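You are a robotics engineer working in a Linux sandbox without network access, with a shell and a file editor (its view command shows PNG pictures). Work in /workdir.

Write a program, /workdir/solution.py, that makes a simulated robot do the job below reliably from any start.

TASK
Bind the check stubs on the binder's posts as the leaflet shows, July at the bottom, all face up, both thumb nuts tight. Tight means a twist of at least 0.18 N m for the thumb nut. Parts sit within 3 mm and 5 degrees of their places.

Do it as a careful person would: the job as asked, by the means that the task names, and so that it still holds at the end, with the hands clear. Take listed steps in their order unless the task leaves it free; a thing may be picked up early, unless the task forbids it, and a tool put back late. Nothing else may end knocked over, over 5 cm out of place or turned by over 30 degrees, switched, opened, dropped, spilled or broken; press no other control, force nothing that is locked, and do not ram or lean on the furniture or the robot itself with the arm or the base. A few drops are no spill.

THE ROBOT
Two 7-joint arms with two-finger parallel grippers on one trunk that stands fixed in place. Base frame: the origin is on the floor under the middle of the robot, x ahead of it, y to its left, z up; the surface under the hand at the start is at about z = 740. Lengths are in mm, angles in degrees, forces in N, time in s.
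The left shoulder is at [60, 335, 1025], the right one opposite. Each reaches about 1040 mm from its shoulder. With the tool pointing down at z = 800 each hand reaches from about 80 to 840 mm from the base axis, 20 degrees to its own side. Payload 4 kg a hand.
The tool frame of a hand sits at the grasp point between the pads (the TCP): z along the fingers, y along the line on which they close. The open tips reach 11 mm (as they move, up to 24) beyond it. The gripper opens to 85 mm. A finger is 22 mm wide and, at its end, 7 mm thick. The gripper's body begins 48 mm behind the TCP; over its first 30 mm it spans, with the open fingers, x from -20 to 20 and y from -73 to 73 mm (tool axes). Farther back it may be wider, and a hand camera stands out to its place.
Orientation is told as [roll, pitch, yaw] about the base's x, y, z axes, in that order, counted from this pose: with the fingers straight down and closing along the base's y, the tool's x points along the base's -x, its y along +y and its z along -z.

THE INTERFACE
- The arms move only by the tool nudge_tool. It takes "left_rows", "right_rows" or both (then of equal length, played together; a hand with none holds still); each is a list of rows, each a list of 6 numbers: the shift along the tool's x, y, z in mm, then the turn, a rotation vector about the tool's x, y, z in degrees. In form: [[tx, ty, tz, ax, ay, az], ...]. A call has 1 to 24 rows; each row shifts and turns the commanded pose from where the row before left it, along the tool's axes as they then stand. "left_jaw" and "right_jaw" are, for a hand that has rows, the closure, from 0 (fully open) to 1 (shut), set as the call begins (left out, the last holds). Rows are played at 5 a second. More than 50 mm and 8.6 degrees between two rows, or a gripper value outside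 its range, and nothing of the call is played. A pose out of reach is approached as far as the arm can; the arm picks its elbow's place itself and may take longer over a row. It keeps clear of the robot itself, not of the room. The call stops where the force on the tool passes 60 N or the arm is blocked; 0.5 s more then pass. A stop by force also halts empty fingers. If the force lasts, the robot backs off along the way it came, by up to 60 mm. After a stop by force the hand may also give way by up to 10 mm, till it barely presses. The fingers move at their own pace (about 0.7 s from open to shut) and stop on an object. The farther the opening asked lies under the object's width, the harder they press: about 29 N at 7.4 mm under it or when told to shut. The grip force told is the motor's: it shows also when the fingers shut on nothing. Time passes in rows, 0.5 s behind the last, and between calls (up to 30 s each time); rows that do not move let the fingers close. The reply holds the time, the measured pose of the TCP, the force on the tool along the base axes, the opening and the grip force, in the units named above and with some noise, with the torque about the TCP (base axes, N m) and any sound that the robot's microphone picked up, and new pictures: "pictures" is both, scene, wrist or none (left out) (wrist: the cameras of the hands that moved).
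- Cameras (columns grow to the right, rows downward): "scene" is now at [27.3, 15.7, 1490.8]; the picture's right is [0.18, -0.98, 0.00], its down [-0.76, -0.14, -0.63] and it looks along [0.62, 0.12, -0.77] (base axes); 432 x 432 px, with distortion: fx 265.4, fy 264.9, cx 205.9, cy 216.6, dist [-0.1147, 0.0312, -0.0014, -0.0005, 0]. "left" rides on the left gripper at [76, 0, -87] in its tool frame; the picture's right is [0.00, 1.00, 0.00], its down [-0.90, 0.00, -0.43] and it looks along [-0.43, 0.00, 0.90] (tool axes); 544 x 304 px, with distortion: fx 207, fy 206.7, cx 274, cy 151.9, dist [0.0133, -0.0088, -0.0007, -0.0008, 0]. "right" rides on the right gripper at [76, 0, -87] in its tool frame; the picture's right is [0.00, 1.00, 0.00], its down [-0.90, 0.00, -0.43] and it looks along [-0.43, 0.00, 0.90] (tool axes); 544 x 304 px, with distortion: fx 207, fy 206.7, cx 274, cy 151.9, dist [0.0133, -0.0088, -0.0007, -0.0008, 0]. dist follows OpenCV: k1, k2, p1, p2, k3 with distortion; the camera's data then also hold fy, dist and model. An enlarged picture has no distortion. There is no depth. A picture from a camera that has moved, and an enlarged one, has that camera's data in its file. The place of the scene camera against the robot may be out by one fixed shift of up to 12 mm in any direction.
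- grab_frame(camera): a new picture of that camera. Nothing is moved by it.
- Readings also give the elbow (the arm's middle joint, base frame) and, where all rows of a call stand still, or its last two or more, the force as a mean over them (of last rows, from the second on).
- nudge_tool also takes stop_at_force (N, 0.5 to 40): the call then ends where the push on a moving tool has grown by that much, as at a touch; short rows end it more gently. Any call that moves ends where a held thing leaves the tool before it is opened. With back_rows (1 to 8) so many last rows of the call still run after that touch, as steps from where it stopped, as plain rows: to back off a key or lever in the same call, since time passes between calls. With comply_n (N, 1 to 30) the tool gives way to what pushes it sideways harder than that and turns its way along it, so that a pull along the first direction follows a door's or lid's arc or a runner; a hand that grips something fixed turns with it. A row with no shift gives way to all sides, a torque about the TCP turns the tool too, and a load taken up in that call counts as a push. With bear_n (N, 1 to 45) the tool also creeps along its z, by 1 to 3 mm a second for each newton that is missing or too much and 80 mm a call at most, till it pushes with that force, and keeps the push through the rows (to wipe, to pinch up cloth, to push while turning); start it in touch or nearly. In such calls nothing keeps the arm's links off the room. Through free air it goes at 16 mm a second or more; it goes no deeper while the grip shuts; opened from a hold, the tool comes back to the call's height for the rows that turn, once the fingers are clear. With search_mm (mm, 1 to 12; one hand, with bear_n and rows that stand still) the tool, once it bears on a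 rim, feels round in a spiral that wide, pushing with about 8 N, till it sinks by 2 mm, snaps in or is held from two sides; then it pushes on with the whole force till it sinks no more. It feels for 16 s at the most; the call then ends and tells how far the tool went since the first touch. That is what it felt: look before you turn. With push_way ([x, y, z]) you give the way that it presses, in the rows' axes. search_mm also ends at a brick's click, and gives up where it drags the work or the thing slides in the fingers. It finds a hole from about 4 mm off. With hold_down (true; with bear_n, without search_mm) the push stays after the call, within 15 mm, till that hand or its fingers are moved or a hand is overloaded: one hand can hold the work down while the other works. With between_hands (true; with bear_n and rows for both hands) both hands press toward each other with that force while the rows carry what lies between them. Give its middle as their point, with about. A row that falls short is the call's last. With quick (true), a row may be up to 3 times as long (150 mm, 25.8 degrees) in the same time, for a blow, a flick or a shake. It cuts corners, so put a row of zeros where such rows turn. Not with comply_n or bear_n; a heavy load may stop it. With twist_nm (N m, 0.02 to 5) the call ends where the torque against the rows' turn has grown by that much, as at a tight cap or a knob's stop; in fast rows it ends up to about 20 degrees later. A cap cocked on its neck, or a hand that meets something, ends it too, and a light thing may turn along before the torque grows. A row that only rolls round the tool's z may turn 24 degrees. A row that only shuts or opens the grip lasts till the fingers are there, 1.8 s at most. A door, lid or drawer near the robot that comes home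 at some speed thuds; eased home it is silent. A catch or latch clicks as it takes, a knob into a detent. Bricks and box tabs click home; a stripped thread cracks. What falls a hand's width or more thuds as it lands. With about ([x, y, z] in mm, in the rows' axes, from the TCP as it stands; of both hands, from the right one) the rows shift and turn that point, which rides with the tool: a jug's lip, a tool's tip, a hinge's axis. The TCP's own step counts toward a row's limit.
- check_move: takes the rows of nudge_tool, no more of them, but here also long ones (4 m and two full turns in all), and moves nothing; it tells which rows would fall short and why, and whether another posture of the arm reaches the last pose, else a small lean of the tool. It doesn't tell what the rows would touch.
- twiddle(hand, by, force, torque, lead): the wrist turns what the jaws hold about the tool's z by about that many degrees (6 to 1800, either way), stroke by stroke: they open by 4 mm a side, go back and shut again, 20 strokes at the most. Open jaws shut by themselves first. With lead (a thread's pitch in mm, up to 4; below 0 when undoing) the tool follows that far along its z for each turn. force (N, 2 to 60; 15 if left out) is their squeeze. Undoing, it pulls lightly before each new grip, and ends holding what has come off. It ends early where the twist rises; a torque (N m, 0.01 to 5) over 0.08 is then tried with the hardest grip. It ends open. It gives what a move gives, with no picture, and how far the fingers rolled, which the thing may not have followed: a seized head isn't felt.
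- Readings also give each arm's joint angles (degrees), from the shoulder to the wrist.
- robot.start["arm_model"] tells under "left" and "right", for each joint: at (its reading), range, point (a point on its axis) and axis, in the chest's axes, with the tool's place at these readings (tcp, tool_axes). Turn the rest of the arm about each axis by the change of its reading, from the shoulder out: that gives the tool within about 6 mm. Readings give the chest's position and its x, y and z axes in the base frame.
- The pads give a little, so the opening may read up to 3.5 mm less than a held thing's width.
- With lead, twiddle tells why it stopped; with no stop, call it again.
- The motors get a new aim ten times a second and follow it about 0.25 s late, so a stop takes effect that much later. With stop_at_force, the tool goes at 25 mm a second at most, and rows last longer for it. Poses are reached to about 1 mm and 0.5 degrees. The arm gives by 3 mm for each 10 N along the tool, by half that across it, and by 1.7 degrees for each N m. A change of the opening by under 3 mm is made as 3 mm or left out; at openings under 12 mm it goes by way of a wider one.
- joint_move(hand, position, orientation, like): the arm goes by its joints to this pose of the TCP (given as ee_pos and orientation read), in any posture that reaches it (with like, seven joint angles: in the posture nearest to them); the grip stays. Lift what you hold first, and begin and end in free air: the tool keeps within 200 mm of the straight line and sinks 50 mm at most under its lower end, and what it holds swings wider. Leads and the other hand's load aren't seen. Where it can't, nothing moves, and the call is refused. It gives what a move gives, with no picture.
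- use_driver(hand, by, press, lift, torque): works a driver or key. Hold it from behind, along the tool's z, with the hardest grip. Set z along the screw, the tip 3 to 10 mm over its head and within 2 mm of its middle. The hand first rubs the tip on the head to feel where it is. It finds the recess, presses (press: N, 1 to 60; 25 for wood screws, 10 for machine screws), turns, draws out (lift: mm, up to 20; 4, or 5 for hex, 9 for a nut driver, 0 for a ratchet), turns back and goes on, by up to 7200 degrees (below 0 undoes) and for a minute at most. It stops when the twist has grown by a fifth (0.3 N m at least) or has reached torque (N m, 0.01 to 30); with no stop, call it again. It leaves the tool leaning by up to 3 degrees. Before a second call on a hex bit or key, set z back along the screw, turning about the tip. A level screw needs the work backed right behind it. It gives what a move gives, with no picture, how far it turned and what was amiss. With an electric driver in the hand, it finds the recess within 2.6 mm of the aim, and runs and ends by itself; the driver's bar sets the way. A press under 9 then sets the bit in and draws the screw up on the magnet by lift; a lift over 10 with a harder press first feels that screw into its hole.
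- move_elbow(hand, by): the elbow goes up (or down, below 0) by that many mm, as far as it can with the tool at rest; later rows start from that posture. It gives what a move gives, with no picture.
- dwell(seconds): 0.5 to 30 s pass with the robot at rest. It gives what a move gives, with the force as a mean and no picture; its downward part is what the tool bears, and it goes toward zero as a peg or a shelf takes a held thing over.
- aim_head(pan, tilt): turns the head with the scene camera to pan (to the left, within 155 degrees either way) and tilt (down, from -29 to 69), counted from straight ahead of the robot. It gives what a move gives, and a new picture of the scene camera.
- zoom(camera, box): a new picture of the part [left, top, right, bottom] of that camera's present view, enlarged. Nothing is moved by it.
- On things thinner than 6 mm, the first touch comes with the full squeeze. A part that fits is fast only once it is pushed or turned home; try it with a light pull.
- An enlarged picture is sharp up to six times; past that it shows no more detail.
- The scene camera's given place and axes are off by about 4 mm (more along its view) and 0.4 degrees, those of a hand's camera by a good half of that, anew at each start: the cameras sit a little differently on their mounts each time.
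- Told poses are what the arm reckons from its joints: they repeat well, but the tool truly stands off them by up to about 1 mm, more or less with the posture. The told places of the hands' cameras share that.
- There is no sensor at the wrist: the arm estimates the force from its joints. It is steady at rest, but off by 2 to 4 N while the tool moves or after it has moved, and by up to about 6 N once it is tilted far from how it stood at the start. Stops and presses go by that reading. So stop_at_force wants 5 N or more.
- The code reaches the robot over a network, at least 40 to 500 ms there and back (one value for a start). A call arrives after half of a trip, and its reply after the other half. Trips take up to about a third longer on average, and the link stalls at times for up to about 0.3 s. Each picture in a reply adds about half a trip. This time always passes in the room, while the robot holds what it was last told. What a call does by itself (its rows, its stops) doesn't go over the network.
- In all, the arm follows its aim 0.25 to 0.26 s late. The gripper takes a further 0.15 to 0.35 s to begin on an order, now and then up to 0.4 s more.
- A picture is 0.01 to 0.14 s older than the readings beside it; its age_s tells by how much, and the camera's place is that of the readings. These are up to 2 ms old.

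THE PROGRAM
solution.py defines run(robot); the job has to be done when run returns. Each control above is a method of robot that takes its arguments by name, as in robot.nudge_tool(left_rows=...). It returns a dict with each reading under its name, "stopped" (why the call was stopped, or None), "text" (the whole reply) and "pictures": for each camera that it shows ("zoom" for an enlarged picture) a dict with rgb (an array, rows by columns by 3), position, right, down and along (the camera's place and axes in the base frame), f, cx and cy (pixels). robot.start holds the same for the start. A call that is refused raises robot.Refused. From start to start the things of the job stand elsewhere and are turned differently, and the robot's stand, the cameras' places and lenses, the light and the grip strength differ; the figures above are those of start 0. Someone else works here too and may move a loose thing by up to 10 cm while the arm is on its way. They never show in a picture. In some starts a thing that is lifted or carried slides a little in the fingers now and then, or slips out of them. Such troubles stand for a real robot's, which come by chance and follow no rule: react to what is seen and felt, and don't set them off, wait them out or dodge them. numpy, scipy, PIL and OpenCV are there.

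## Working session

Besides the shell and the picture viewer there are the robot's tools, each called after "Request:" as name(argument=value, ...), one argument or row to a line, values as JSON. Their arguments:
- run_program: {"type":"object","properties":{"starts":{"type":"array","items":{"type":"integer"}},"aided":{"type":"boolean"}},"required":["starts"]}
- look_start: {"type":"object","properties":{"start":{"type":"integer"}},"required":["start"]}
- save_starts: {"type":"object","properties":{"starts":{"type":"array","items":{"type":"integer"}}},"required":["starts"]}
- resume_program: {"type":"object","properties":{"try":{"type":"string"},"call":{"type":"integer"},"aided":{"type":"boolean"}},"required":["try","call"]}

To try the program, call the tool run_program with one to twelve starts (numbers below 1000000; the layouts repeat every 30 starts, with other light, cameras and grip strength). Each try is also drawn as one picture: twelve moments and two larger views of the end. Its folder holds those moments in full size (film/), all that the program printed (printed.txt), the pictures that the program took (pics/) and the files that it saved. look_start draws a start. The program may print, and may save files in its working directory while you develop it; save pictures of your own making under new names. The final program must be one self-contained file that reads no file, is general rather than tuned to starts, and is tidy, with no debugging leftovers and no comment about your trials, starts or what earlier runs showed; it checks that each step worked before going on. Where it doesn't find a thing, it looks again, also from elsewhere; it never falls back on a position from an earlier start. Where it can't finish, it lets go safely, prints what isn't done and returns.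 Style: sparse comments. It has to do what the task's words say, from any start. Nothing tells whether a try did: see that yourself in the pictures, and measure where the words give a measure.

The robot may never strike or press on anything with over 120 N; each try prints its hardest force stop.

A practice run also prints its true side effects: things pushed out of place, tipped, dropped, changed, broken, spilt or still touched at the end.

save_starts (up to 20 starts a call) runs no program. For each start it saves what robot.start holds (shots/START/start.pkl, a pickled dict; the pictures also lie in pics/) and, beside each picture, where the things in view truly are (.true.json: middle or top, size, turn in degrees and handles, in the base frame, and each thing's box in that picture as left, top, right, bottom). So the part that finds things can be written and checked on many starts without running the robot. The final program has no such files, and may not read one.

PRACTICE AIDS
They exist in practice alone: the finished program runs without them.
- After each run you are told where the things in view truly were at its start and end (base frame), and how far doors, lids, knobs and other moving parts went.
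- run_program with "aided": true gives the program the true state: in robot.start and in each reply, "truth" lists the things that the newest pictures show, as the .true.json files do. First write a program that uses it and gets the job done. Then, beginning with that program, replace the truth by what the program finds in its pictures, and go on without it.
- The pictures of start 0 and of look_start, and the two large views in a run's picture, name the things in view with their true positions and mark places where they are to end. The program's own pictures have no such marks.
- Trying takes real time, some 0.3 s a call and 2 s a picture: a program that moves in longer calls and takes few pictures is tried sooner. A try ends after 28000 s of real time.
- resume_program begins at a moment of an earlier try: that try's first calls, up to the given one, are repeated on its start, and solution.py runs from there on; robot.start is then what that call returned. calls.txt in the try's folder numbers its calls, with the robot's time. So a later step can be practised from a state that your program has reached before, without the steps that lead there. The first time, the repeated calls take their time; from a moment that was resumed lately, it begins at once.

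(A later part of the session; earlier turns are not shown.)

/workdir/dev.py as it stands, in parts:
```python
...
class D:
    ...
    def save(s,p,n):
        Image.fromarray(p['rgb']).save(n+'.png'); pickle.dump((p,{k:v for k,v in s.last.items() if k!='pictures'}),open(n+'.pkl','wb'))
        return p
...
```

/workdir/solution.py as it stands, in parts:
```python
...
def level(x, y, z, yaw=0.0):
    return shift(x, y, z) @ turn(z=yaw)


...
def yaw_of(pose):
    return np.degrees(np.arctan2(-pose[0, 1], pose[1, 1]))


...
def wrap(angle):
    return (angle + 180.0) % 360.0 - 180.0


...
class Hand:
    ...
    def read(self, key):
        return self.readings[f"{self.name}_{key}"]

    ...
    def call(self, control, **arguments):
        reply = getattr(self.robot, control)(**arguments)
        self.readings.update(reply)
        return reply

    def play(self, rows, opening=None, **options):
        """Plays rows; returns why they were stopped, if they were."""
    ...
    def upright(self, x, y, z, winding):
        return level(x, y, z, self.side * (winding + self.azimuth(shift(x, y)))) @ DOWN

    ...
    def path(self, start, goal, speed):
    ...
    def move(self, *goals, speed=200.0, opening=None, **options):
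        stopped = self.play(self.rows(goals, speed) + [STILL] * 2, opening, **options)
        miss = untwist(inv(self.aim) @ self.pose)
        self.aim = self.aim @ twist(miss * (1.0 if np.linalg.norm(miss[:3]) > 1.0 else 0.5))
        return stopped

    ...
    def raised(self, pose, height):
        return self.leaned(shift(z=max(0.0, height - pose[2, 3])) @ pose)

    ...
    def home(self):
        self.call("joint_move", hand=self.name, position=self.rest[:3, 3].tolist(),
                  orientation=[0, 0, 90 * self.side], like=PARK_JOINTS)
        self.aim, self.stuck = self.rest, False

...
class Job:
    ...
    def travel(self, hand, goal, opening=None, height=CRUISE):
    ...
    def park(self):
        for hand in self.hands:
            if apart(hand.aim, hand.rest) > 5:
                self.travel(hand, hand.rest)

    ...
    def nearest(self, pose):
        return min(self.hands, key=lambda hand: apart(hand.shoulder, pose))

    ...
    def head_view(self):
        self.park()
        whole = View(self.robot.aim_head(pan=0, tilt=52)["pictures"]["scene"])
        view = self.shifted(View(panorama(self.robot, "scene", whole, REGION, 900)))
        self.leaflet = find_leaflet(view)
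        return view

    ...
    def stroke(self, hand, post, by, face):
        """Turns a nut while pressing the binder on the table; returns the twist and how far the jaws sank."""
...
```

Request:
run_program(
  starts=[230,231,232,233,234,235,236,237,238],
  aided=false,
)

```text
start 230: the program ran to its end; ended at 1283 s after 644 calls; force stops 0; side effects: none; picture: runs/069_start230/film.png
truly, at the start (base frame, mm): binder back middle [524.0, 24.0, 790.0], turned -7.0 degrees; july stub bundle middle [524.0, -314.0, 757.0], turned -85.0 degrees; august stub bundle middle [445.0, 421.0, 757.0], turned -97.0 degrees; september stub bundle middle [425.0, -164.0, 757.0], turned -89.0 degrees; third quarter divider middle [517.0, 251.0, 753.0], turned -94.0 degrees; october stub bundle middle [537.0, 410.0, 757.0], turned -96.0 degrees; november stub bundle middle [432.0, -318.0, 757.0], turned -88.0 degrees; december stub bundle middle [426.0, 268.0, 757.0], turned -100.0 degrees; fourth quarter divider middle [518.0, -166.0, 753.0], turned -85.0 degrees; binder cover middle [628.0, 398.0, 754.0], turned -97.0 degrees; post washer middle [631.0, 310.0, 747.0], turned -111.0 degrees; post washer middle [650.0, 249.0, 747.0], turned 160.0 degrees; thumb nut middle [611.0, -124.0, 751.0], turned 142.0 degrees; thumb nut middle [612.0, -228.0, 751.0], turned 108.0 degrees; right stub tray middle [521.0, -240.0, 746.0], turned -87.0 degrees; left stub tray middle [527.0, 330.0, 746.0], turned -97.0 degrees
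truly, at the end (base frame, mm): binder back middle [527.0, 26.0, 790.0], turned -9.0 degrees; july stub bundle middle [528.0, 26.0, 753.0], turned -9.0 degrees; august stub bundle middle [528.0, 27.0, 764.0], turned -9.0 degrees; september stub bundle middle [528.0, 27.0, 775.0], turned -9.0 degrees; third quarter divider middle [534.0, 25.0, 781.0], turned -9.0 degrees; october stub bundle middle [527.0, 27.0, 788.0], turned -9.0 degrees; november stub bundle middle [527.0, 26.0, 799.0], turned -9.0 degrees; december stub bundle middle [527.0, 26.0, 810.0], turned -9.0 degrees; fourth quarter divider middle [533.0, 25.0, 816.0], turned -9.0 degrees; binder cover middle [528.0, 26.0, 819.0], turned -9.0 degrees; post washer middle [569.0, 36.0, 824.0], turned -135.0 degrees; post washer middle [490.0, 48.0, 824.0], turned 129.0 degrees; thumb nut middle [490.0, 48.0, 834.0], turned 45.0 degrees; thumb nut middle [569.0, 36.0, 834.0], turned -41.0 degrees; left stub tray middle [527.0, 330.0, 746.0], turned -97.0 degrees; right stub tray middle [521.0, -240.0, 746.0], turned -87.0 degrees

start 231: the program ran to its end; ended at 1121 s after 596 calls; force stops 0; side effects: none; picture: runs/069_start231/film.png
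truly, at the start (base frame, mm): binder back middle [618.0, 6.0, 790.0], turned -92.0 degrees; july stub bundle middle [585.0, -354.0, 757.0], turned -80.0 degrees; august stub bundle middle [468.0, 343.0, 757.0], turned -89.0 degrees; september stub bundle middle [473.0, -214.0, 757.0], turned -84.0 degrees; third quarter divider middle [563.0, 184.0, 753.0], turned -86.0 degrees; october stub bundle middle [560.0, 344.0, 757.0], turned -88.0 degrees; november stub bundle middle [494.0, -366.0, 757.0], turned -83.0 degrees; december stub bundle middle [471.0, 189.0, 757.0], turned -92.0 degrees; fourth quarter divider middle [566.0, -207.0, 753.0], turned -80.0 degrees; binder cover middle [652.0, 346.0, 754.0], turned -89.0 degrees; post washer middle [652.0, 127.0, 747.0], turned -60.0 degrees; post washer middle [664.0, 250.0, 747.0], turned -58.0 degrees; thumb nut middle [697.0, -190.0, 751.0], turned 70.0 degrees; thumb nut middle [680.0, -240.0, 751.0], turned 85.0 degrees; right stub tray middle [575.0, -280.0, 746.0], turned -82.0 degrees; left stub tray middle [561.0, 264.0, 746.0], turned -89.0 degrees
truly, at the end (base frame, mm): binder back middle [621.0, 7.0, 790.0], turned -96.0 degrees; july stub bundle middle [621.0, 7.0, 753.0], turned -96.0 degrees; august stub bundle middle [621.0, 7.0, 764.0], turned -96.0 degrees; september stub bundle middle [622.0, 8.0, 775.0], turned -97.0 degrees; third quarter divider middle [620.0, 1.0, 781.0], turned -96.0 degrees; october stub bundle middle [622.0, 7.0, 788.0], turned -96.0 degrees; november stub bundle middle [621.0, 7.0, 799.0], turned -96.0 degrees; december stub bundle middle [621.0, 8.0, 810.0], turned -96.0 degrees; fourth quarter divider middle [621.0, 1.0, 816.0], turned -96.0 degrees; binder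 cover middle [621.0, 7.0, 819.0], turned -96.0 degrees; post washer middle [641.0, 45.0, 824.0], turned -69.0 degrees; post washer middle [633.0, -34.0, 824.0], turned -87.0 degrees; thumb nut middle [633.0, -34.0, 834.0], turned -62.0 degrees; thumb nut middle [642.0, 45.0, 834.0], turned 6.0 degrees; right stub tray middle [575.0, -280.0, 746.0], turned -82.0 degrees; left stub tray middle [561.0, 264.0, 746.0], turned -89.0 degrees

start 232: the program ran to its end; ended at 1105 s after 614 calls; force stops 0; side effects: none; picture: runs/069_start232/film.png
truly, at the start (base frame, mm): binder back middle [485.0, -91.0, 790.0], turned -86.0 degrees; july stub bundle middle [457.0, -431.0, 757.0], turned -93.0 degrees; august stub bundle middle [363.0, 261.0, 757.0], turned -95.0 degrees; september stub bundle middle [377.0, -270.0, 757.0], turned -97.0 degrees; third quarter divider middle [440.0, 94.0, 753.0], turned -92.0 degrees; october stub bundle middle [455.0, 253.0, 757.0], turned -94.0 degrees; november stub bundle middle [365.0, -423.0, 757.0], turned -96.0 degrees; december stub bundle middle [349.0, 108.0, 757.0], turned -98.0 degrees; fourth quarter divider middle [469.0, -283.0, 753.0], turned -93.0 degrees; binder cover middle [547.0, 244.0, 754.0], turned -95.0 degrees; post washer middle [637.0, 139.0, 743.0], turned -92.0 degrees; post washer middle [683.0, 191.0, 743.0], turned 45.0 degrees; thumb nut middle [595.0, -364.0, 751.0], turned -155.0 degrees; thumb nut middle [523.0, -486.0, 751.0], turned 116.0 degrees; right stub tray middle [463.0, -357.0, 746.0], turned -95.0 degrees; left stub tray middle [448.0, 173.0, 746.0], turned -95.0 degrees
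truly, at the end (base frame, mm): binder back middle [487.0, -89.0, 790.0], turned -88.0 degrees; july stub bundle middle [488.0, -89.0, 753.0], turned -88.0 degrees; august stub bundle middle [488.0, -90.0, 764.0], turned -88.0 degrees; september stub bundle middle [487.0, -89.0, 775.0], turned -88.0 degrees; third quarter divider middle [487.0, -96.0, 781.0], turned -89.0 degrees; october stub bundle middle [488.0, -90.0, 788.0], turned -88.0 degrees; november stub bundle middle [487.0, -90.0, 799.0], turned -88.0 degrees; december stub bundle middle [487.0, -89.0, 810.0], turned -88.0 degrees; fourth quarter divider middle [488.0, -95.0, 816.0], turned -89.0 degrees; binder cover middle [488.0, -89.0, 819.0], turned -88.0 degrees; post washer middle [502.0, -49.0, 824.0], turned -125.0 degrees; post washer middle [504.0, -129.0, 824.0], turned 4.0 degrees; thumb nut middle [505.0, -129.0, 834.0], turned 90.0 degrees; thumb nut middle [502.0, -49.0, 834.0], turned 77.0 degrees; right stub tray middle [463.0, -357.0, 746.0], turned -95.0 degrees; left stub tray middle [448.0, 173.0, 746.0], turned -95.0 degrees

start 233: the program ran to its end; ended at 1359 s after 678 calls; force stops 0; side effects: none; picture: runs/069_start233/film.png
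truly, at the start (base frame, mm): binder back middle [528.0, -51.0, 790.0], turned -3.0 degrees; july stub bundle middle [520.0, -394.0, 757.0], turned -88.0 degrees; august stub bundle middle [415.0, 285.0, 757.0], turned -90.0 degrees; september stub bundle middle [428.0, -240.0, 757.0], turned -92.0 degrees; third quarter divider middle [507.0, 126.0, 753.0], turned -87.0 degrees; october stub bundle middle [507.0, 286.0, 757.0], turned -89.0 degrees; november stub bundle middle [428.0, -394.0, 757.0], turned -91.0 degrees; december stub bundle middle [415.0, 131.0, 757.0], turned -93.0 degrees; fourth quarter divider middle [520.0, -246.0, 753.0], turned -88.0 degrees; binder cover middle [599.0, 286.0, 754.0], turned -90.0 degrees; post washer middle [741.0, 255.0, 743.0], turned -26.0 degrees; post washer middle [635.0, 117.0, 747.0], turned -18.0 degrees; thumb nut middle [731.0, -295.0, 747.0], turned 161.0 degrees; thumb nut middle [603.0, -314.0, 751.0], turned -166.0 degrees; right stub tray middle [520.0, -320.0, 746.0], turned -90.0 degrees; left stub tray middle [507.0, 206.0, 746.0], turned -90.0 degrees
truly, at the end (base frame, mm): binder back middle [526.0, -49.0, 790.0], turned -5.0 degrees; july stub bundle middle [525.0, -49.0, 753.0], turned -5.0 degrees; august stub bundle middle [526.0, -50.0, 764.0], turned -5.0 degrees; september stub bundle middle [526.0, -50.0, 775.0], turned -5.0 degrees; third quarter divider middle [533.0, -50.0, 781.0], turned -5.0 degrees; october stub bundle middle [526.0, -49.0, 788.0], turned -5.0 degrees; november stub bundle middle [527.0, -50.0, 799.0], turned -5.0 degrees; december stub bundle middle [526.0, -50.0, 810.0], turned -5.0 degrees; fourth quarter divider middle [532.0, -50.0, 816.0], turned -5.0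 degrees; binder cover middle [526.0, -50.0, 819.0], turned -5.0 degrees; post washer middle [567.0, -37.0, 824.0], turned -63.0 degrees; post washer middle [488.0, -30.0, 824.0], turned -54.0 degrees; thumb nut middle [488.0, -30.0, 834.0], turned 89.0 degrees; thumb nut middle [567.0, -37.0, 834.0], turned 77.0 degrees; right stub tray middle [520.0, -320.0, 746.0], turned -90.0 degrees; left stub tray middle [507.0, 206.0, 746.0], turned -90.0 degrees

start 234: the program ran to its end; ended at 1330 s after 665 calls; force stops 0; side effects: none; picture: runs/069_start234/film.png
truly, at the start (base frame, mm): binder back middle [420.0, -33.0, 790.0], turned -94.0 degrees; july stub bundle middle [420.0, -394.0, 757.0], turned -88.0 degrees; august stub bundle middle [328.0, 300.0, 757.0], turned -90.0 degrees; september stub bundle middle [328.0, -240.0, 757.0], turned -92.0 degrees; third quarter divider middle [420.0, 140.0, 753.0], turned -87.0 degrees; october stub bundle middle [420.0, 300.0, 757.0], turned -89.0 degrees; november stub bundle middle [328.0, -394.0, 757.0], turned -91.0 degrees; december stub bundle middle [328.0, 146.0, 757.0], turned -93.0 degrees; fourth quarter divider middle [420.0, -246.0, 753.0], turned -88.0 degrees; binder cover middle [512.0, 300.0, 754.0], turned -90.0 degrees; post washer middle [555.0, 198.0, 747.0], turned 94.0 degrees; post washer middle [623.0, 208.0, 743.0], turned 103.0 degrees; thumb nut middle [596.0, -269.0, 747.0], turned 71.0 degrees; thumb nut middle [496.0, -375.0, 751.0], turned 148.0 degrees; right stub tray middle [420.0, -320.0, 746.0], turned -90.0 degrees; binder leaflet middle [755.0, -33.0, 873.0], turned -91.0 degrees
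truly, at the end (base frame, mm): binder back middle [424.0, -32.0, 790.0], turned -95.0 degrees; july stub bundle middle [423.0, -31.0, 753.0], turned -95.0 degrees; august stub bundle middle [423.0, -32.0, 764.0], turned -95.0 degrees; september stub bundle middle [424.0, -32.0, 775.0], turned -95.0 degrees; third quarter divider middle [423.0, -37.0, 781.0], turned -96.0 degrees; october stub bundle middle [424.0, -31.0, 788.0], turned -95.0 degrees; november stub bundle middle [424.0, -32.0, 799.0], turned -95.0 degrees; december stub bundle middle [424.0, -32.0, 810.0], turned -95.0 degrees; fourth quarter divider middle [422.0, -38.0, 816.0], turned -96.0 degrees; binder cover middle [423.0, -31.0, 819.0], turned -95.0 degrees; post washer middle [443.0, 7.0, 824.0], turned 72.0 degrees; post washer middle [436.0, -73.0, 824.0], turned 71.0 degrees; thumb nut middle [436.0, -73.0, 834.0], turned -61.0 degrees; thumb nut middle [443.0, 7.0, 834.0], turned 72.0 degrees; right stub tray middle [420.0, -320.0, 746.0], turned -90.0 degrees; left stub tray middle [420.0, 220.0, 746.0], turned -90.0 degrees

start 235: the program ran to its end; ended at 1752 s after 882 calls; force stops 0; side effects: none; picture: runs/069_start235/film.png
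truly, at the start (base frame, mm): binder back middle [581.0, -27.0, 790.0], turned -135.0 degrees; july stub bundle middle [570.0, -358.0, 757.0], turned -86.0 degrees; august stub bundle middle [479.0, 318.0, 757.0], turned -92.0 degrees; september stub bundle middle [472.0, -208.0, 757.0], turned -90.0 degrees; third quarter divider middle [566.0, 155.0, 753.0], turned -89.0 degrees; october stub bundle middle [571.0, 315.0, 757.0], turned -91.0 degrees; november stub bundle middle [478.0, -361.0, 757.0], turned -89.0 degrees; december stub bundle middle [474.0, 164.0, 757.0], turned -95.0 degrees; fourth quarter divider middle [565.0, -210.0, 753.0], turned -86.0 degrees; binder cover middle [663.0, 312.0, 754.0], turned -92.0 degrees; post washer middle [654.0, 235.0, 747.0], turned 69.0 degrees; post washer middle [729.0, 175.0, 743.0], turned -96.0 degrees; thumb nut middle [690.0, -181.0, 751.0], turned -55.0 degrees; thumb nut middle [649.0, -340.0, 751.0], turned 158.0 degrees; right stub tray middle [567.0, -284.0, 746.0], turned -88.0 degrees; left stub tray middle [568.0, 235.0, 746.0], turned -92.0 degrees
truly, at the end (base frame, mm): binder back middle [582.0, -27.0, 790.0], turned -137.0 degrees; july stub bundle middle [583.0, -27.0, 753.0], turned -137.0 degrees; august stub bundle middle [582.0, -26.0, 764.0], turned -137.0 degrees; september stub bundle middle [583.0, -26.0, 775.0], turned -137.0 degrees; third quarter divider middle [578.0, -30.0, 781.0], turned -137.0 degrees; october stub bundle middle [582.0, -26.0, 788.0], turned -138.0 degrees; november stub bundle middle [582.0, -26.0, 799.0], turned -137.0 degrees; december stub bundle middle [582.0, -26.0, 810.0], turned -137.0 degrees; fourth quarter divider middle [578.0, -30.0, 816.0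], turned -137.0 degrees; binder cover middle [581.0, -26.0, 819.0], turned -137.0 degrees; post washer middle [622.0, -11.0, 824.0], turned -109.0 degrees; thumb nut middle [564.0, -65.0, 834.0], turned -170.0 degrees; thumb nut middle [622.0, -11.0, 834.0], turned 81.0 degrees; right stub tray middle [567.0, -284.0, 746.0], turned -88.0 degrees; left stub tray middle [565.0, 246.0, 746.0], turned -92.0 degrees
Trying again: stopped in row 5 (left hand): the held thing left the tool; the commanded pose is now the measured one
Trying again: stopped in row 8 (left hand): the held thing left the tool; the commanded pose is now the measured one
Trying again: there was no room to take the third quarter divider
Trying again: stopped in row 11 (right hand): the held thing left the tool; the commanded pose is now the measured one
Trying again: no grip on the fourth quarter divider

start 236: the program ran to its end; ended at 1862 s after 939 calls; force stops 0; side effects: none; picture: runs/069_start236/film.png
truly, at the start (base frame, mm): binder back middle [504.0, 104.0, 790.0], turned -63.0 degrees; july stub bundle middle [495.0, -236.0, 757.0], turned -85.0 degrees; august stub bundle middle [428.0, 450.0, 757.0], turned -90.0 degrees; september stub bundle middle [394.0, -88.0, 757.0], turned -89.0 degrees; third quarter divider middle [520.0, 290.0, 753.0], turned -87.0 degrees; october stub bundle middle [520.0, 450.0, 757.0], turned -89.0 degrees; november stub bundle middle [404.0, -242.0, 757.0], turned -88.0 degrees; december stub bundle middle [428.0, 296.0, 757.0], turned -93.0 degrees; fourth quarter divider middle [487.0, -89.0, 753.0], turned -85.0 degrees; binder cover middle [612.0, 450.0, 754.0], turned -90.0 degrees; post washer middle [722.0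, 409.0, 743.0], turned 10.0 degrees; post washer middle [745.0, 342.0, 743.0], turned -72.0 degrees; thumb nut middle [610.0, -130.0, 751.0], turned 66.0 degrees; thumb nut middle [589.0, -263.0, 751.0], turned -66.0 degrees; right stub tray middle [491.0, -162.0, 746.0], turned -87.0 degrees; left stub tray middle [520.0, 370.0, 746.0], turned -90.0 degrees
truly, at the end (base frame, mm): binder back middle [508.0, 106.0, 790.0], turned -65.0 degrees; july stub bundle middle [507.0, 106.0, 753.0], turned -65.0 degrees; august stub bundle middle [508.0, 107.0, 764.0], turned -65.0 degrees; september stub bundle middle [507.0, 106.0, 775.0], turned -65.0 degrees; third quarter divider middle [510.0, 101.0, 781.0], turned -65.0 degrees; october stub bundle middle [507.0, 106.0, 788.0], turned -65.0 degrees; november stub bundle middle [508.0, 107.0, 799.0], turned -65.0 degrees; december stub bundle middle [507.0, 106.0, 810.0], turned -65.0 degrees; fourth quarter divider middle [510.0, 101.0, 816.0], turned -65.0 degrees; binder cover middle [507.0, 107.0, 819.0], turned -65.0 degrees; post washer middle [505.0, 149.0, 824.0], turned -24.0 degrees; post washer middle [539.0, 77.0, 824.0], turned -111.0 degrees; thumb nut middle [539.0, 77.0, 834.0], turned -95.0 degrees; thumb nut middle [506.0, 149.0, 834.0], turned -149.0 degrees; left stub tray middle [520.0, 370.0, 746.0], turned -90.0 degrees
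Trying again: stopped in row 9 (right hand): the held thing left the tool; the commanded pose is now the measured one
Trying again: the fourth quarter divider slipped out

start 237: the program ran to its end; ended at 1275 s after 604 calls; force stops 0; side effects: none; picture: runs/069_start237/film.png
truly, at the start (base frame, mm): binder back middle [493.0, 54.0, 790.0], turned 147.0 degrees; july stub bundle middle [477.0, -295.0, 757.0], turned -82.0 degrees; august stub bundle middle [381.0, 385.0, 757.0], turned -87.0 degrees; september stub bundle middle [369.0, -152.0, 757.0], turned -86.0 degrees; third quarter divider middle [481.0, 229.0, 753.0], turned -84.0 degrees; october stub bundle middle [473.0, 389.0, 757.0], turned -86.0 degrees; november stub bundle middle [386.0, -305.0, 757.0], turned -85.0 degrees; december stub bundle middle [388.0, 231.0, 757.0], turned -90.0 degrees; fourth quarter divider middle [461.0, -148.0, 753.0], turned -82.0 degrees; binder cover middle [565.0, 393.0, 754.0], turned -87.0 degrees; post washer middle [600.0, 310.0, 747.0], turned 174.0 degrees; post washer middle [615.0, 259.0, 747.0], turned 165.0 degrees; thumb nut middle [559.0, -167.0, 751.0], turned -73.0 degrees; thumb nut middle [579.0, -230.0, 751.0], turned 123.0 degrees; right stub tray middle [469.0, -221.0, 746.0], turned -84.0 degrees; left stub tray middle [477.0, 309.0, 746.0], turned -87.0 degrees
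truly, at the end (base frame, mm): binder back middle [493.0, 50.0, 790.0], turned 144.0 degrees; july stub bundle middle [494.0, 49.0, 753.0], turned 144.0 degrees; august stub bundle middle [493.0, 51.0, 764.0], turned 144.0 degrees; september stub bundle middle [494.0, 49.0, 775.0], turned 144.0 degrees; third quarter divider middle [488.0, 54.0, 781.0], turned 144.0 degrees; october stub bundle middle [493.0, 51.0, 788.0], turned 144.0 degrees; november stub bundle middle [493.0, 51.0, 799.0], turned 144.0 degrees; december stub bundle middle [493.0, 50.0, 810.0], turned 144.0 degrees; fourth quarter divider middle [489.0, 54.0, 816.0], turned 144.0 degrees; binder cover middle [494.0, 51.0, 819.0], turned 144.0 degrees; post washer middle [516.0, 14.0, 824.0], turned 138.0 degrees; post washer middle [452.0, 61.0, 824.0], turned 134.0 degrees; thumb nut middle [452.0, 61.0, 834.0], turned 163.0 degrees; thumb nut middle [516.0, 14.0, 834.0], turned 45.0 degrees; left stub tray middle [477.0, 309.0, 746.0], turned -87.0 degrees; right stub tray middle [469.0, -221.0, 746.0], turned -84.0 degrees

start 238: the program ran to its end; ended at 1167 s after 634 calls; force stops 0; side effects: none; picture: runs/069_start238/film.png
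truly, at the start (base frame, mm): binder back middle [487.0, 10.0, 790.0], turned 76.0 degrees; july stub bundle middle [470.0, -365.0, 757.0], turned -85.0 degrees; august stub bundle middle [378.0, 350.0, 757.0], turned -90.0 degrees; september stub bundle middle [370.0, -216.0, 757.0], turned -89.0 degrees; third quarter divider middle [470.0, 190.0, 753.0], turned -87.0 degrees; october stub bundle middle [470.0, 350.0, 757.0], turned -89.0 degrees; november stub bundle middle [378.0, -370.0, 757.0], turned -88.0 degrees; december stub bundle middle [378.0, 196.0, 757.0], turned -93.0 degrees; fourth quarter divider middle [463.0, -217.0, 753.0], turned -85.0 degrees; binder cover middle [562.0, 350.0, 754.0], turned -90.0 degrees; post washer middle [606.0, 340.0, 747.0], turned -114.0 degrees; post washer middle [640.0, 247.0, 743.0], turned -92.0 degrees; thumb nut middle [549.0, -159.0, 751.0], turned 162.0 degrees; thumb nut middle [535.0, -304.0, 751.0], turned -130.0 degrees; left stub tray middle [470.0, 270.0, 746.0], turned -90.0 degrees; binder leaflet middle [770.0, 81.0, 873.0], turned -89.0 degrees
truly, at the end (base frame, mm): binder back middle [486.0, 11.0, 790.0], turned 74.0 degrees; july stub bundle middle [486.0, 11.0, 753.0], turned 74.0 degrees; august stub bundle middle [486.0, 10.0, 764.0], turned 75.0 degrees; september stub bundle middle [486.0, 11.0, 775.0], turned 75.0 degrees; third quarter divider middle [487.0, 16.0, 781.0], turned 75.0 degrees; october stub bundle middle [486.0, 11.0, 788.0], turned 75.0 degrees; november stub bundle middle [487.0, 10.0, 799.0], turned 74.0 degrees; december stub bundle middle [486.0, 10.0, 810.0], turned 74.0 degrees; fourth quarter divider middle [488.0, 16.0, 816.0], turned 75.0 degrees;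 binder cover middle [486.0, 10.0, 819.0], turned 75.0 degrees; post washer middle [481.0, 53.0, 824.0], turned -153.0 degrees; post washer middle [460.0, -24.0, 824.0], turned -126.0 degrees; thumb nut middle [481.0, 53.0, 834.0], turned 55.0 degrees; thumb nut middle [460.0, -24.0, 834.0], turned 172.0 degrees; right stub tray middle [466.0, -291.0, 746.0], turned -87.0 degrees; left stub tray middle [470.0, 270.0, 746.0], turned -90.0 degrees
Trying again: the September stubs slipped out
Trying again: stopped in row 12 (left hand): the held thing left the tool; the commanded pose is now the measured one
```

```bash
cd /workdir
sed -n 936,957p solution.py; sed -n 1001,1026p solution.py; sed -n 1066,1135p solution.py; for s in 235 238 236; do tail -1 runs/069_start$s/calls.txt; done
cat > endshots2.py <<'E'
import glob
from PIL import Image, ImageDraw
runs=sorted(glob.glob('/workdir/runs/06[89]_start*'))
tiles=[]
for r in runs:
    z=sorted(glob.glob(r+'/pics/*_zoom.png'),key=lambda f:int(f.split('/')[-1].split('_')[0]))
    im=Image.open(z[-3]).convert('RGB'); im.thumbnail((400,300)); im=im.crop((80,0,320,226))
    ImageDraw.Draw(im).text((4,4),r.split('start')[1],fill=(255,255,0)); tiles.append(im)
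o=Image.new('RGB',(240*6,226*3))
for i,t in enumerate(tiles): o.paste(t,(240*(i%6),226*(i//6)))
o.save('/workdir/pics/ends2.png')
E
python3 endshots2.py
```

```text
    def call(self, control, **arguments):
        reply = getattr(self.robot, control)(**arguments)
        self.readings.update(reply)
        return reply

    def play(self, rows, opening=None, **options):
        """Plays rows; returns why they were stopped, if they were."""
        if opening is not None:
            options[f"{self.name}_jaw"] = float(np.clip(1 - opening / FULL, 0, 1))
        for start in range(0, len(rows), 24):
            batch = [[float(v) for v in row] for row in rows[start:start + 24]]
            stopped = self.call("nudge_tool", **{f"{self.name}_rows": batch}, **options)["stopped"]
            for row in batch:
                self.aim = self.aim @ twist(row)
            miss = untwist(inv(self.aim) @ self.pose)
            if not stopped and (np.linalg.norm(miss[:3]) > 20 or np.linalg.norm(miss[3:]) > 6):
                stopped, self.stuck = "the arm fell short", True
            if stopped:
                self.aim = self.pose
                return stopped
        return None

    def move(self, *goals, speed=200.0, opening=None, **options):
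        stopped = self.play(self.rows(goals, speed) + [STILL] * 2, opening, **options)
        miss = untwist(inv(self.aim) @ self.pose)
        self.aim = self.aim @ twist(miss * (1.0 if np.linalg.norm(miss[:3]) > 1.0 else 0.5))
        return stopped

    def roll(self, by, step, opening=None, **options):
        count = int(abs(by) / step) + 1
        return self.play([[0, 0, 0, 0, 0, by / count]] * count, opening, **options)

    def raised(self, pose, height):
        return self.leaned(shift(z=max(0.0, height - pose[2, 3])) @ pose)

    def set_jaws(self, opening):
        self.play([STILL] * 5, opening)
        if self.read("gripper_force") < 3 and abs(self.read("opening") - opening) > 3:
            self.play([STILL] * 10)

    def home(self):
        self.call("joint_move", hand=self.name, position=self.rest[:3, 3].tolist(),
                  orientation=[0, 0, 90 * self.side], like=PARK_JOINTS)
        self.aim, self.stuck = self.rest, False

    def holds(self, part):
        return self.read("gripper_force") > 3 and abs(self.read("opening") - part.width + 1) < 4

class Job:
    def __init__(self, robot):
        self.robot = robot
        readings = dict(robot.start)
        self.hands = [Hand(robot, readings, name) for name in ("left", "right")]
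        self.sheets = make_sheets()
        self.washers, self.nuts = make_rings()
        self.done, self.lifted, self.tight = [], set(), set()
        self.spots, self.trays, self.bad_grips, self.tried, self.failures = {}, [], [], [], 0
        self.stack = Stack()
        self.binder = self.leaflet = self.before_rings = None
        self.scene_shift = np.eye(4)

    # Moving about

    def detour(self, pose):
        """A point in front of the leaflet, for a pose beside it."""
        back = apply(inv(self.leaflet), pose[:3, 3])[1] + 60
        return [shift(*self.leaflet[:3, 1] * -back) @ pose] if back > 20 and pose[2, 3] < 1050 else []

    def travel(self, hand, goal, opening=None, height=CRUISE):
        for other in self.hands:
            if other is not hand and apart(other.aim, other.rest) > 5 and goal is not hand.rest:
                self.travel(other, other.rest)
        rise, over = hand.raised(hand.aim, height), hand.raised(goal, height)
        way = self.detour(rise) + self.detour(over) if apart(rise, over) > 60 else []
        stopped = hand.move(rise, *way, over, hand.leaned(goal), opening=opening)
        if stopped:
            raise Trouble(stopped)

    def carry(self, hand, goal):
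        """Brings a part to the goal, low over the table except near the binder."""
        route = np.linspace(hand.aim[:2, 3], goal[:2, 3])
        near = np.flatnonzero(np.linalg.norm(route - self.face()[:2, 3], axis=1) < BERTH)
        if len(near) and near[0] > 0:
            self.travel(hand, shift(*route[near[0] - 1] - goal[:2, 3], LOW - goal[2, 3]) @ goal, height=LOW)
        self.travel(hand, goal, height=CRUISE if len(near) else LOW)

    def park(self):
        for hand in self.hands:
            if apart(hand.aim, hand.rest) > 5:
                self.travel(hand, hand.rest)

    def unwind(self, hand):
        """Brings an arm that has run into the end of a joint back to its usual posture."""
        with suppress(Trouble):
            self.travel(hand, shift(*hand.rest[:3, 3] - hand.aim[:3, 3]) @ hand.aim, height=CRUISE + 80)
        hand.home()

    def nearest(self, pose):
        return min(self.hands, key=lambda hand: apart(hand.shoulder, pose))

    def overhead(self, hand, pose, height):
        """A tool pose over a sheet's pose, the way round that suits the wrist."""
        tools = [level(*pose[:2, 3], height, yaw_of(pose) + flip) @ DOWN for flip in (0, 180)]
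        return min(tools, key=lambda tool: abs(hand.winding(tool) - 175))

    # Looking over the table

    def head_view(self):
        self.park()
        whole = View(self.robot.aim_head(pan=0, tilt=52)["pictures"]["scene"])
        view = self.shifted(View(panorama(self.robot, "scene", whole, REGION, 900)))
        self.leaflet = find_leaflet(view)
        return view

    def shifted(self, view):
        return View(view.picture, inv(view.told) @ self.scene_shift @ view.told)

    def overviews(self):
882 1752.2 s nudge_tool
634 1166.7 s nudge_tool
939 1861.4 s nudge_tool
```

View /workdir/pics/ends2.png

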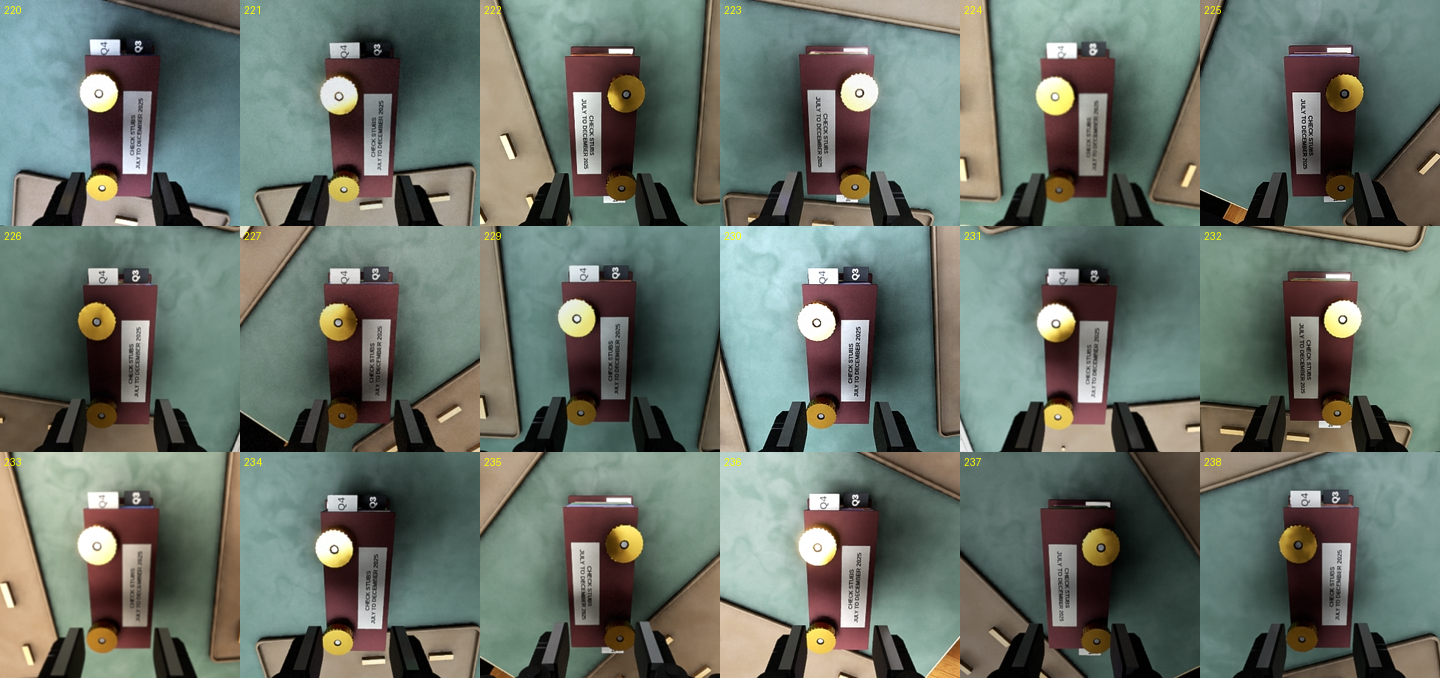

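```bash
cd /workdir && cat > stub_twist.py <<'E'
import sys; sys.path.insert(0,'/workdir')
import solution_v9 as S, numpy as np
class Proxy:
    def __init__(s,robot):
        s._r=robot; s.start=robot.nudge_tool(left_rows=[[0]*6],right_rows=[[0]*6],pictures='both')
    def __getattr__(s,k): return getattr(s._r,k)
def run(robot):
    p=Proxy(robot); j=S.Job(p); t=p.start['t']
    nuts=[(481,53),(460,-24)] if t<1500 else [(564,-65),(622,-11)]
    for h in j.hands: h.home()
    j.head_view()
    for x,y in nuts:
        j.binder=S.level(x,y,S.POST_TOP); h=j.nearest(j.binder)
        j.travel(h,h.upright(x,y,S.POST_TOP+40,175),j.nuts[0].gape)
        out=[]
        for by in (4,4):
            out.append(round(float(j.stroke(h,0,by,S.NUT_DOWN)[0]),3))
        print('nut',x,y,'twist in 4-degree tightening strokes',out)
        h.move(h.raised(h.aim,S.CRUISE))
    j.park()
E
cp stub_twist.py solution.py
```

```text
(no output)
```

Request:
resume_program(
  try="069_start238",
  call=634,
)

```text
start 238: the program ran to its end; ended at 1227 s after 40 calls; force stops 0; side effects: none; picture: runs/070_start238/film.png
truly, at the start (base frame, mm): binder back middle [487.0, 10.0, 790.0], turned 76.0 degrees; july stub bundle middle [470.0, -365.0, 757.0], turned -85.0 degrees; august stub bundle middle [378.0, 350.0, 757.0], turned -90.0 degrees; september stub bundle middle [370.0, -216.0, 757.0], turned -89.0 degrees; third quarter divider middle [470.0, 190.0, 753.0], turned -87.0 degrees; october stub bundle middle [470.0, 350.0, 757.0], turned -89.0 degrees; november stub bundle middle [378.0, -370.0, 757.0], turned -88.0 degrees; december stub bundle middle [378.0, 196.0, 757.0], turned -93.0 degrees; fourth quarter divider middle [463.0,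 -217.0, 753.0], turned -85.0 degrees; binder cover middle [562.0, 350.0, 754.0], turned -90.0 degrees; post washer middle [606.0, 340.0, 747.0], turned -114.0 degrees; post washer middle [640.0, 247.0, 743.0], turned -92.0 degrees; thumb nut middle [549.0, -159.0, 751.0], turned 162.0 degrees; thumb nut middle [535.0, -304.0, 751.0], turned -130.0 degrees; left stub tray middle [470.0, 270.0, 746.0], turned -90.0 degrees; binder leaflet middle [770.0, 81.0, 873.0], turned -89.0 degrees
truly, at the end (base frame, mm): binder back middle [486.0, 11.0, 790.0], turned 74.0 degrees; july stub bundle middle [486.0, 11.0, 753.0], turned 74.0 degrees; august stub bundle middle [485.0, 10.0, 764.0], turned 74.0 degrees; september stub bundle middle [486.0, 11.0, 775.0], turned 75.0 degrees; october stub bundle middle [486.0, 11.0, 788.0], turned 75.0 degrees; november stub bundle middle [486.0, 10.0, 799.0], turned 74.0 degrees; december stub bundle middle [486.0, 10.0, 810.0], turned 74.0 degrees; binder cover middle [486.0, 10.0, 819.0], turned 75.0 degrees; thumb nut middle [481.0, 53.0, 834.0], turned 54.0 degrees; thumb nut middle [460.0, -24.0, 834.0], turned 172.0 degrees; right stub tray middle [466.0, -291.0, 746.0], turned -87.0 degrees; left stub tray middle [470.0, 270.0, 746.0], turned -90.0 degrees
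nut 481 53 twist in 4-degree tightening strokes [0.01, 0.14]
nut 460 -24 twist in 4-degree tightening strokes [0.3, 0.2]
```

Request:
resume_program(
  try="069_start235",
  call=882,
)

```text
start 235: the program ran to its end; ended at 1811 s after 38 calls; force stops 0; side effects: none; picture: runs/071_start235/film.png
truly, at the start (base frame, mm): binder back middle [581.0, -27.0, 790.0], turned -135.0 degrees; july stub bundle middle [570.0, -358.0, 757.0], turned -86.0 degrees; august stub bundle middle [479.0, 318.0, 757.0], turned -92.0 degrees; september stub bundle middle [472.0, -208.0, 757.0], turned -90.0 degrees; third quarter divider middle [566.0, 155.0, 753.0], turned -89.0 degrees; october stub bundle middle [571.0, 315.0, 757.0], turned -91.0 degrees; november stub bundle middle [478.0, -361.0, 757.0], turned -89.0 degrees; december stub bundle middle [474.0, 164.0, 757.0], turned -95.0 degrees; fourth quarter divider middle [565.0, -210.0, 753.0], turned -86.0 degrees; binder cover middle [663.0, 312.0, 754.0], turned -92.0 degrees; post washer middle [654.0, 235.0, 747.0], turned 69.0 degrees; post washer middle [729.0, 175.0, 743.0], turned -96.0 degrees; thumb nut middle [690.0, -181.0, 751.0], turned -55.0 degrees; thumb nut middle [649.0, -340.0, 751.0], turned 158.0 degrees; right stub tray middle [567.0, -284.0, 746.0], turned -88.0 degrees; left stub tray middle [568.0, 235.0, 746.0], turned -92.0 degrees
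truly, at the end (base frame, mm): binder back middle [581.0, -26.0, 790.0], turned -138.0 degrees; july stub bundle middle [582.0, -26.0, 753.0], turned -138.0 degrees; august stub bundle middle [581.0, -26.0, 764.0], turned -138.0 degrees; september stub bundle middle [582.0, -25.0, 775.0], turned -138.0 degrees; october stub bundle middle [581.0, -26.0, 788.0], turned -139.0 degrees; november stub bundle middle [581.0, -25.0, 799.0], turned -138.0 degrees; december stub bundle middle [581.0, -25.0, 810.0], turned -138.0 degrees; binder cover middle [581.0, -26.0, 819.0], turned -138.0 degrees; thumb nut middle [562.0, -65.0, 834.0], turned -175.0 degrees; thumb nut middle [622.0, -11.0, 834.0], turned 80.0 degrees; right stub tray middle [567.0, -284.0, 746.0], turned -88.0 degrees; left stub tray middle [565.0, 246.0, 746.0], turned -92.0 degrees
nut 564 -65 twist in 4-degree tightening strokes [0.23, 0.27]
nut 622 -11 twist in 4-degree tightening strokes [0.13, -0.06]
```

```bash
cd /workdir && cp solution_v9.py solution.py && cmp solution.py runs/069_start238/solution.py && echo restored
```

```text
restored
```

```bash
cd /workdir && cat > stub_twist.py <<'E'
import sys; sys.path.insert(0,'/workdir')
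import solution_v9 as S, numpy as np
class Proxy:
    def __init__(s,robot):
        s._r=robot; s.start=robot.nudge_tool(left_rows=[[0]*6],right_rows=[[0]*6],pictures='both')
    def __getattr__(s,k): return getattr(s._r,k)
def run(robot):
    p=Proxy(robot); j=S.Job(p); t=p.start['t']
    nuts=[(481,53),(460,-24)] if t<1500 else [(564,-65),(622,-11)]
    for h in j.hands: h.home()
    j.head_view()
    for x,y in nuts:
        j.binder=S.level(x,y,S.POST_TOP); h=j.nearest(j.binder)
        j.travel(h,h.upright(x,y,S.POST_TOP+40,175),j.nuts[0].gape)
        tool=h.upright(x,y,S.NUT_DOWN+14,175)
        for _ in range(3): h.move(tool)
        def mz(n=5):
            v=[]
            for _ in range(n): h.call('dwell',seconds=0.5); v.append(h.read('moment')[2])
            return float(np.mean(v)),float(np.std(v))
        free=mz()
        h.play([S.STILL]*4,0.0)
        h.play([S.STILL]*2,bear_n=10)
        ramp=[(0,round(mz()[0]-free[0],2))]; y0=S.yaw_of(h.pose)
        for k in range(12):
            h.play([[0,0,0,0,0,1.5]],bear_n=10)
            m=mz(3)[0]-free[0]
            ramp.append((round(float(S.wrap(y0-S.yaw_of(h.pose))),1),round(m,2)))
            if m>=0.22: break
        grip=h.read('gripper_force')
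        h.play([S.STILL]*3,j.nuts[0].gape+1)
        after=mz()
        print('nut',x,y,'grip',grip,'free',np.round(free,3),'after',np.round(after,3),'ramp (deg, Nm)',ramp)
        h.aim=h.pose
        h.move(h.raised(h.aim,S.CRUISE))
    j.park()
E
cp stub_twist.py solution.py
```

```text
(no output)
```

Request:
resume_program(
  try="069_start235",
  call=882,
)

```text
start 235: the program ran to its end; ended at 1878 s after 95 calls; force stops 0; side effects: none; picture: runs/072_start235/film.png
truly, at the start (base frame, mm): binder back middle [581.0, -27.0, 790.0], turned -135.0 degrees; july stub bundle middle [570.0, -358.0, 757.0], turned -86.0 degrees; august stub bundle middle [479.0, 318.0, 757.0], turned -92.0 degrees; september stub bundle middle [472.0, -208.0, 757.0], turned -90.0 degrees; third quarter divider middle [566.0, 155.0, 753.0], turned -89.0 degrees; october stub bundle middle [571.0, 315.0, 757.0], turned -91.0 degrees; november stub bundle middle [478.0, -361.0, 757.0], turned -89.0 degrees; december stub bundle middle [474.0, 164.0, 757.0], turned -95.0 degrees; fourth quarter divider middle [565.0, -210.0, 753.0], turned -86.0 degrees; binder cover middle [663.0, 312.0, 754.0], turned -92.0 degrees; post washer middle [654.0, 235.0, 747.0], turned 69.0 degrees; post washer middle [729.0, 175.0, 743.0], turned -96.0 degrees; thumb nut middle [690.0, -181.0, 751.0], turned -55.0 degrees; thumb nut middle [649.0, -340.0, 751.0], turned 158.0 degrees; right stub tray middle [567.0, -284.0, 746.0], turned -88.0 degrees; left stub tray middle [568.0, 235.0, 746.0], turned -92.0 degrees
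truly, at the end (base frame, mm): binder back middle [583.0, -25.0, 790.0], turned -138.0 degrees; july stub bundle middle [584.0, -25.0, 753.0], turned -138.0 degrees; august stub bundle middle [583.0, -25.0, 764.0], turned -138.0 degrees; september stub bundle middle [584.0, -25.0, 775.0], turned -138.0 degrees; october stub bundle middle [583.0, -25.0, 788.0], turned -138.0 degrees; november stub bundle middle [583.0, -24.0, 799.0], turned -138.0 degrees; december stub bundle middle [583.0, -24.0, 810.0], turned -138.0 degrees; binder cover middle [583.0, -25.0, 819.0], turned -138.0 degrees; thumb nut middle [564.0, -64.0, 834.0], turned -177.0 degrees; thumb nut middle [624.0, -10.0, 834.0], turned 80.0 degrees; right stub tray middle [567.0, -284.0, 746.0], turned -88.0 degrees; left stub tray middle [565.0, 246.0, 746.0], turned -92.0 degrees
nut 564 -65 grip 25.9 free [-0.092  0.007] after [0.036 0.008] ramp (deg, Nm) [(0, -0.01), (1.5, 0.19), (2.8, 0.19), (4.5, 0.18), (6.0, 0.12), (7.4, -0.0), (8.8, 0.08), (9.9, 0.3)]
nut 622 -11 grip 26.2 free [-0.082  0.004] after [0.1 0. ] ramp (deg, Nm) [(0, 0.09), (1.1, 0.27)]
```

Request:
resume_program(
  try="069_start238",
  call=634,
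)

```text
start 238: the program ran to its end; ended at 1348 s after 160 calls; force stops 0; side effects: none; picture: runs/073_start238/film.png
truly, at the start (base frame, mm): binder back middle [487.0, 10.0, 790.0], turned 76.0 degrees; july stub bundle middle [470.0, -365.0, 757.0], turned -85.0 degrees; august stub bundle middle [378.0, 350.0, 757.0], turned -90.0 degrees; september stub bundle middle [370.0, -216.0, 757.0], turned -89.0 degrees; third quarter divider middle [470.0, 190.0, 753.0], turned -87.0 degrees; october stub bundle middle [470.0, 350.0, 757.0], turned -89.0 degrees; november stub bundle middle [378.0, -370.0, 757.0], turned -88.0 degrees; december stub bundle middle [378.0, 196.0, 757.0], turned -93.0 degrees; fourth quarter divider middle [463.0, -217.0, 753.0], turned -85.0 degrees; binder cover middle [562.0, 350.0, 754.0], turned -90.0 degrees; post washer middle [606.0, 340.0, 747.0], turned -114.0 degrees; post washer middle [640.0, 247.0, 743.0], turned -92.0 degrees; thumb nut middle [549.0, -159.0, 751.0], turned 162.0 degrees; thumb nut middle [535.0, -304.0, 751.0], turned -130.0 degrees; left stub tray middle [470.0, 270.0, 746.0], turned -90.0 degrees; binder leaflet middle [770.0, 81.0, 873.0], turned -89.0 degrees
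truly, at the end (base frame, mm): binder back middle [486.0, 10.0, 790.0], turned 73.0 degrees; july stub bundle middle [486.0, 11.0, 753.0], turned 73.0 degrees; august stub bundle middle [485.0, 10.0, 764.0], turned 73.0 degrees; september stub bundle middle [486.0, 11.0, 775.0], turned 74.0 degrees; october stub bundle middle [486.0, 10.0, 788.0], turned 73.0 degrees; november stub bundle middle [486.0, 10.0, 799.0], turned 73.0 degrees; december stub bundle middle [486.0, 9.0, 810.0], turned 73.0 degrees; binder cover middle [486.0, 10.0, 819.0], turned 73.0 degrees; thumb nut middle [482.0, 53.0, 834.0], turned 54.0 degrees; thumb nut middle [459.0, -24.0, 834.0], turned 171.0 degrees; right stub tray middle [466.0, -291.0, 746.0], turned -87.0 degrees; left stub tray middle [470.0, 270.0, 746.0], turned -90.0 degrees
nut 481 53 grip 36.3 free [-0.016  0.01 ] after [0.122 0.007] ramp (deg, Nm) [(0, 0.02), (1.6, 0.1), (3.0, -0.03), (4.6, 0.02), (6.1, 0.16), (7.4, -0.12), (9.3, 0.02), (10.7, -0.07), (12.3, 0.01), (14.0, -0.05), (15.2, -0.06), (16.5, 0.08), (18.0, 0.23)]
nut 460 -24 grip 36.7 free [0.116 0.01 ] after [0.058 0.007] ramp (deg, Nm) [(0, -0.05), (1.3, 0.09), (2.7, 0.12), (4.2, 0.07), (5.8, 0.17), (7.2, 0.1), (8.9, -0.07), (10.3, 0.04), (11.9, 0.13), (13.2, 0.15), (14.8, -0.04), (16.3, -0.06), (18.0, -0.11)]
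```

```bash
cd /workdir && cp solution_v9.py solution.py && cmp solution.py runs/069_start238/solution.py && echo restored
```

```text
restored
```

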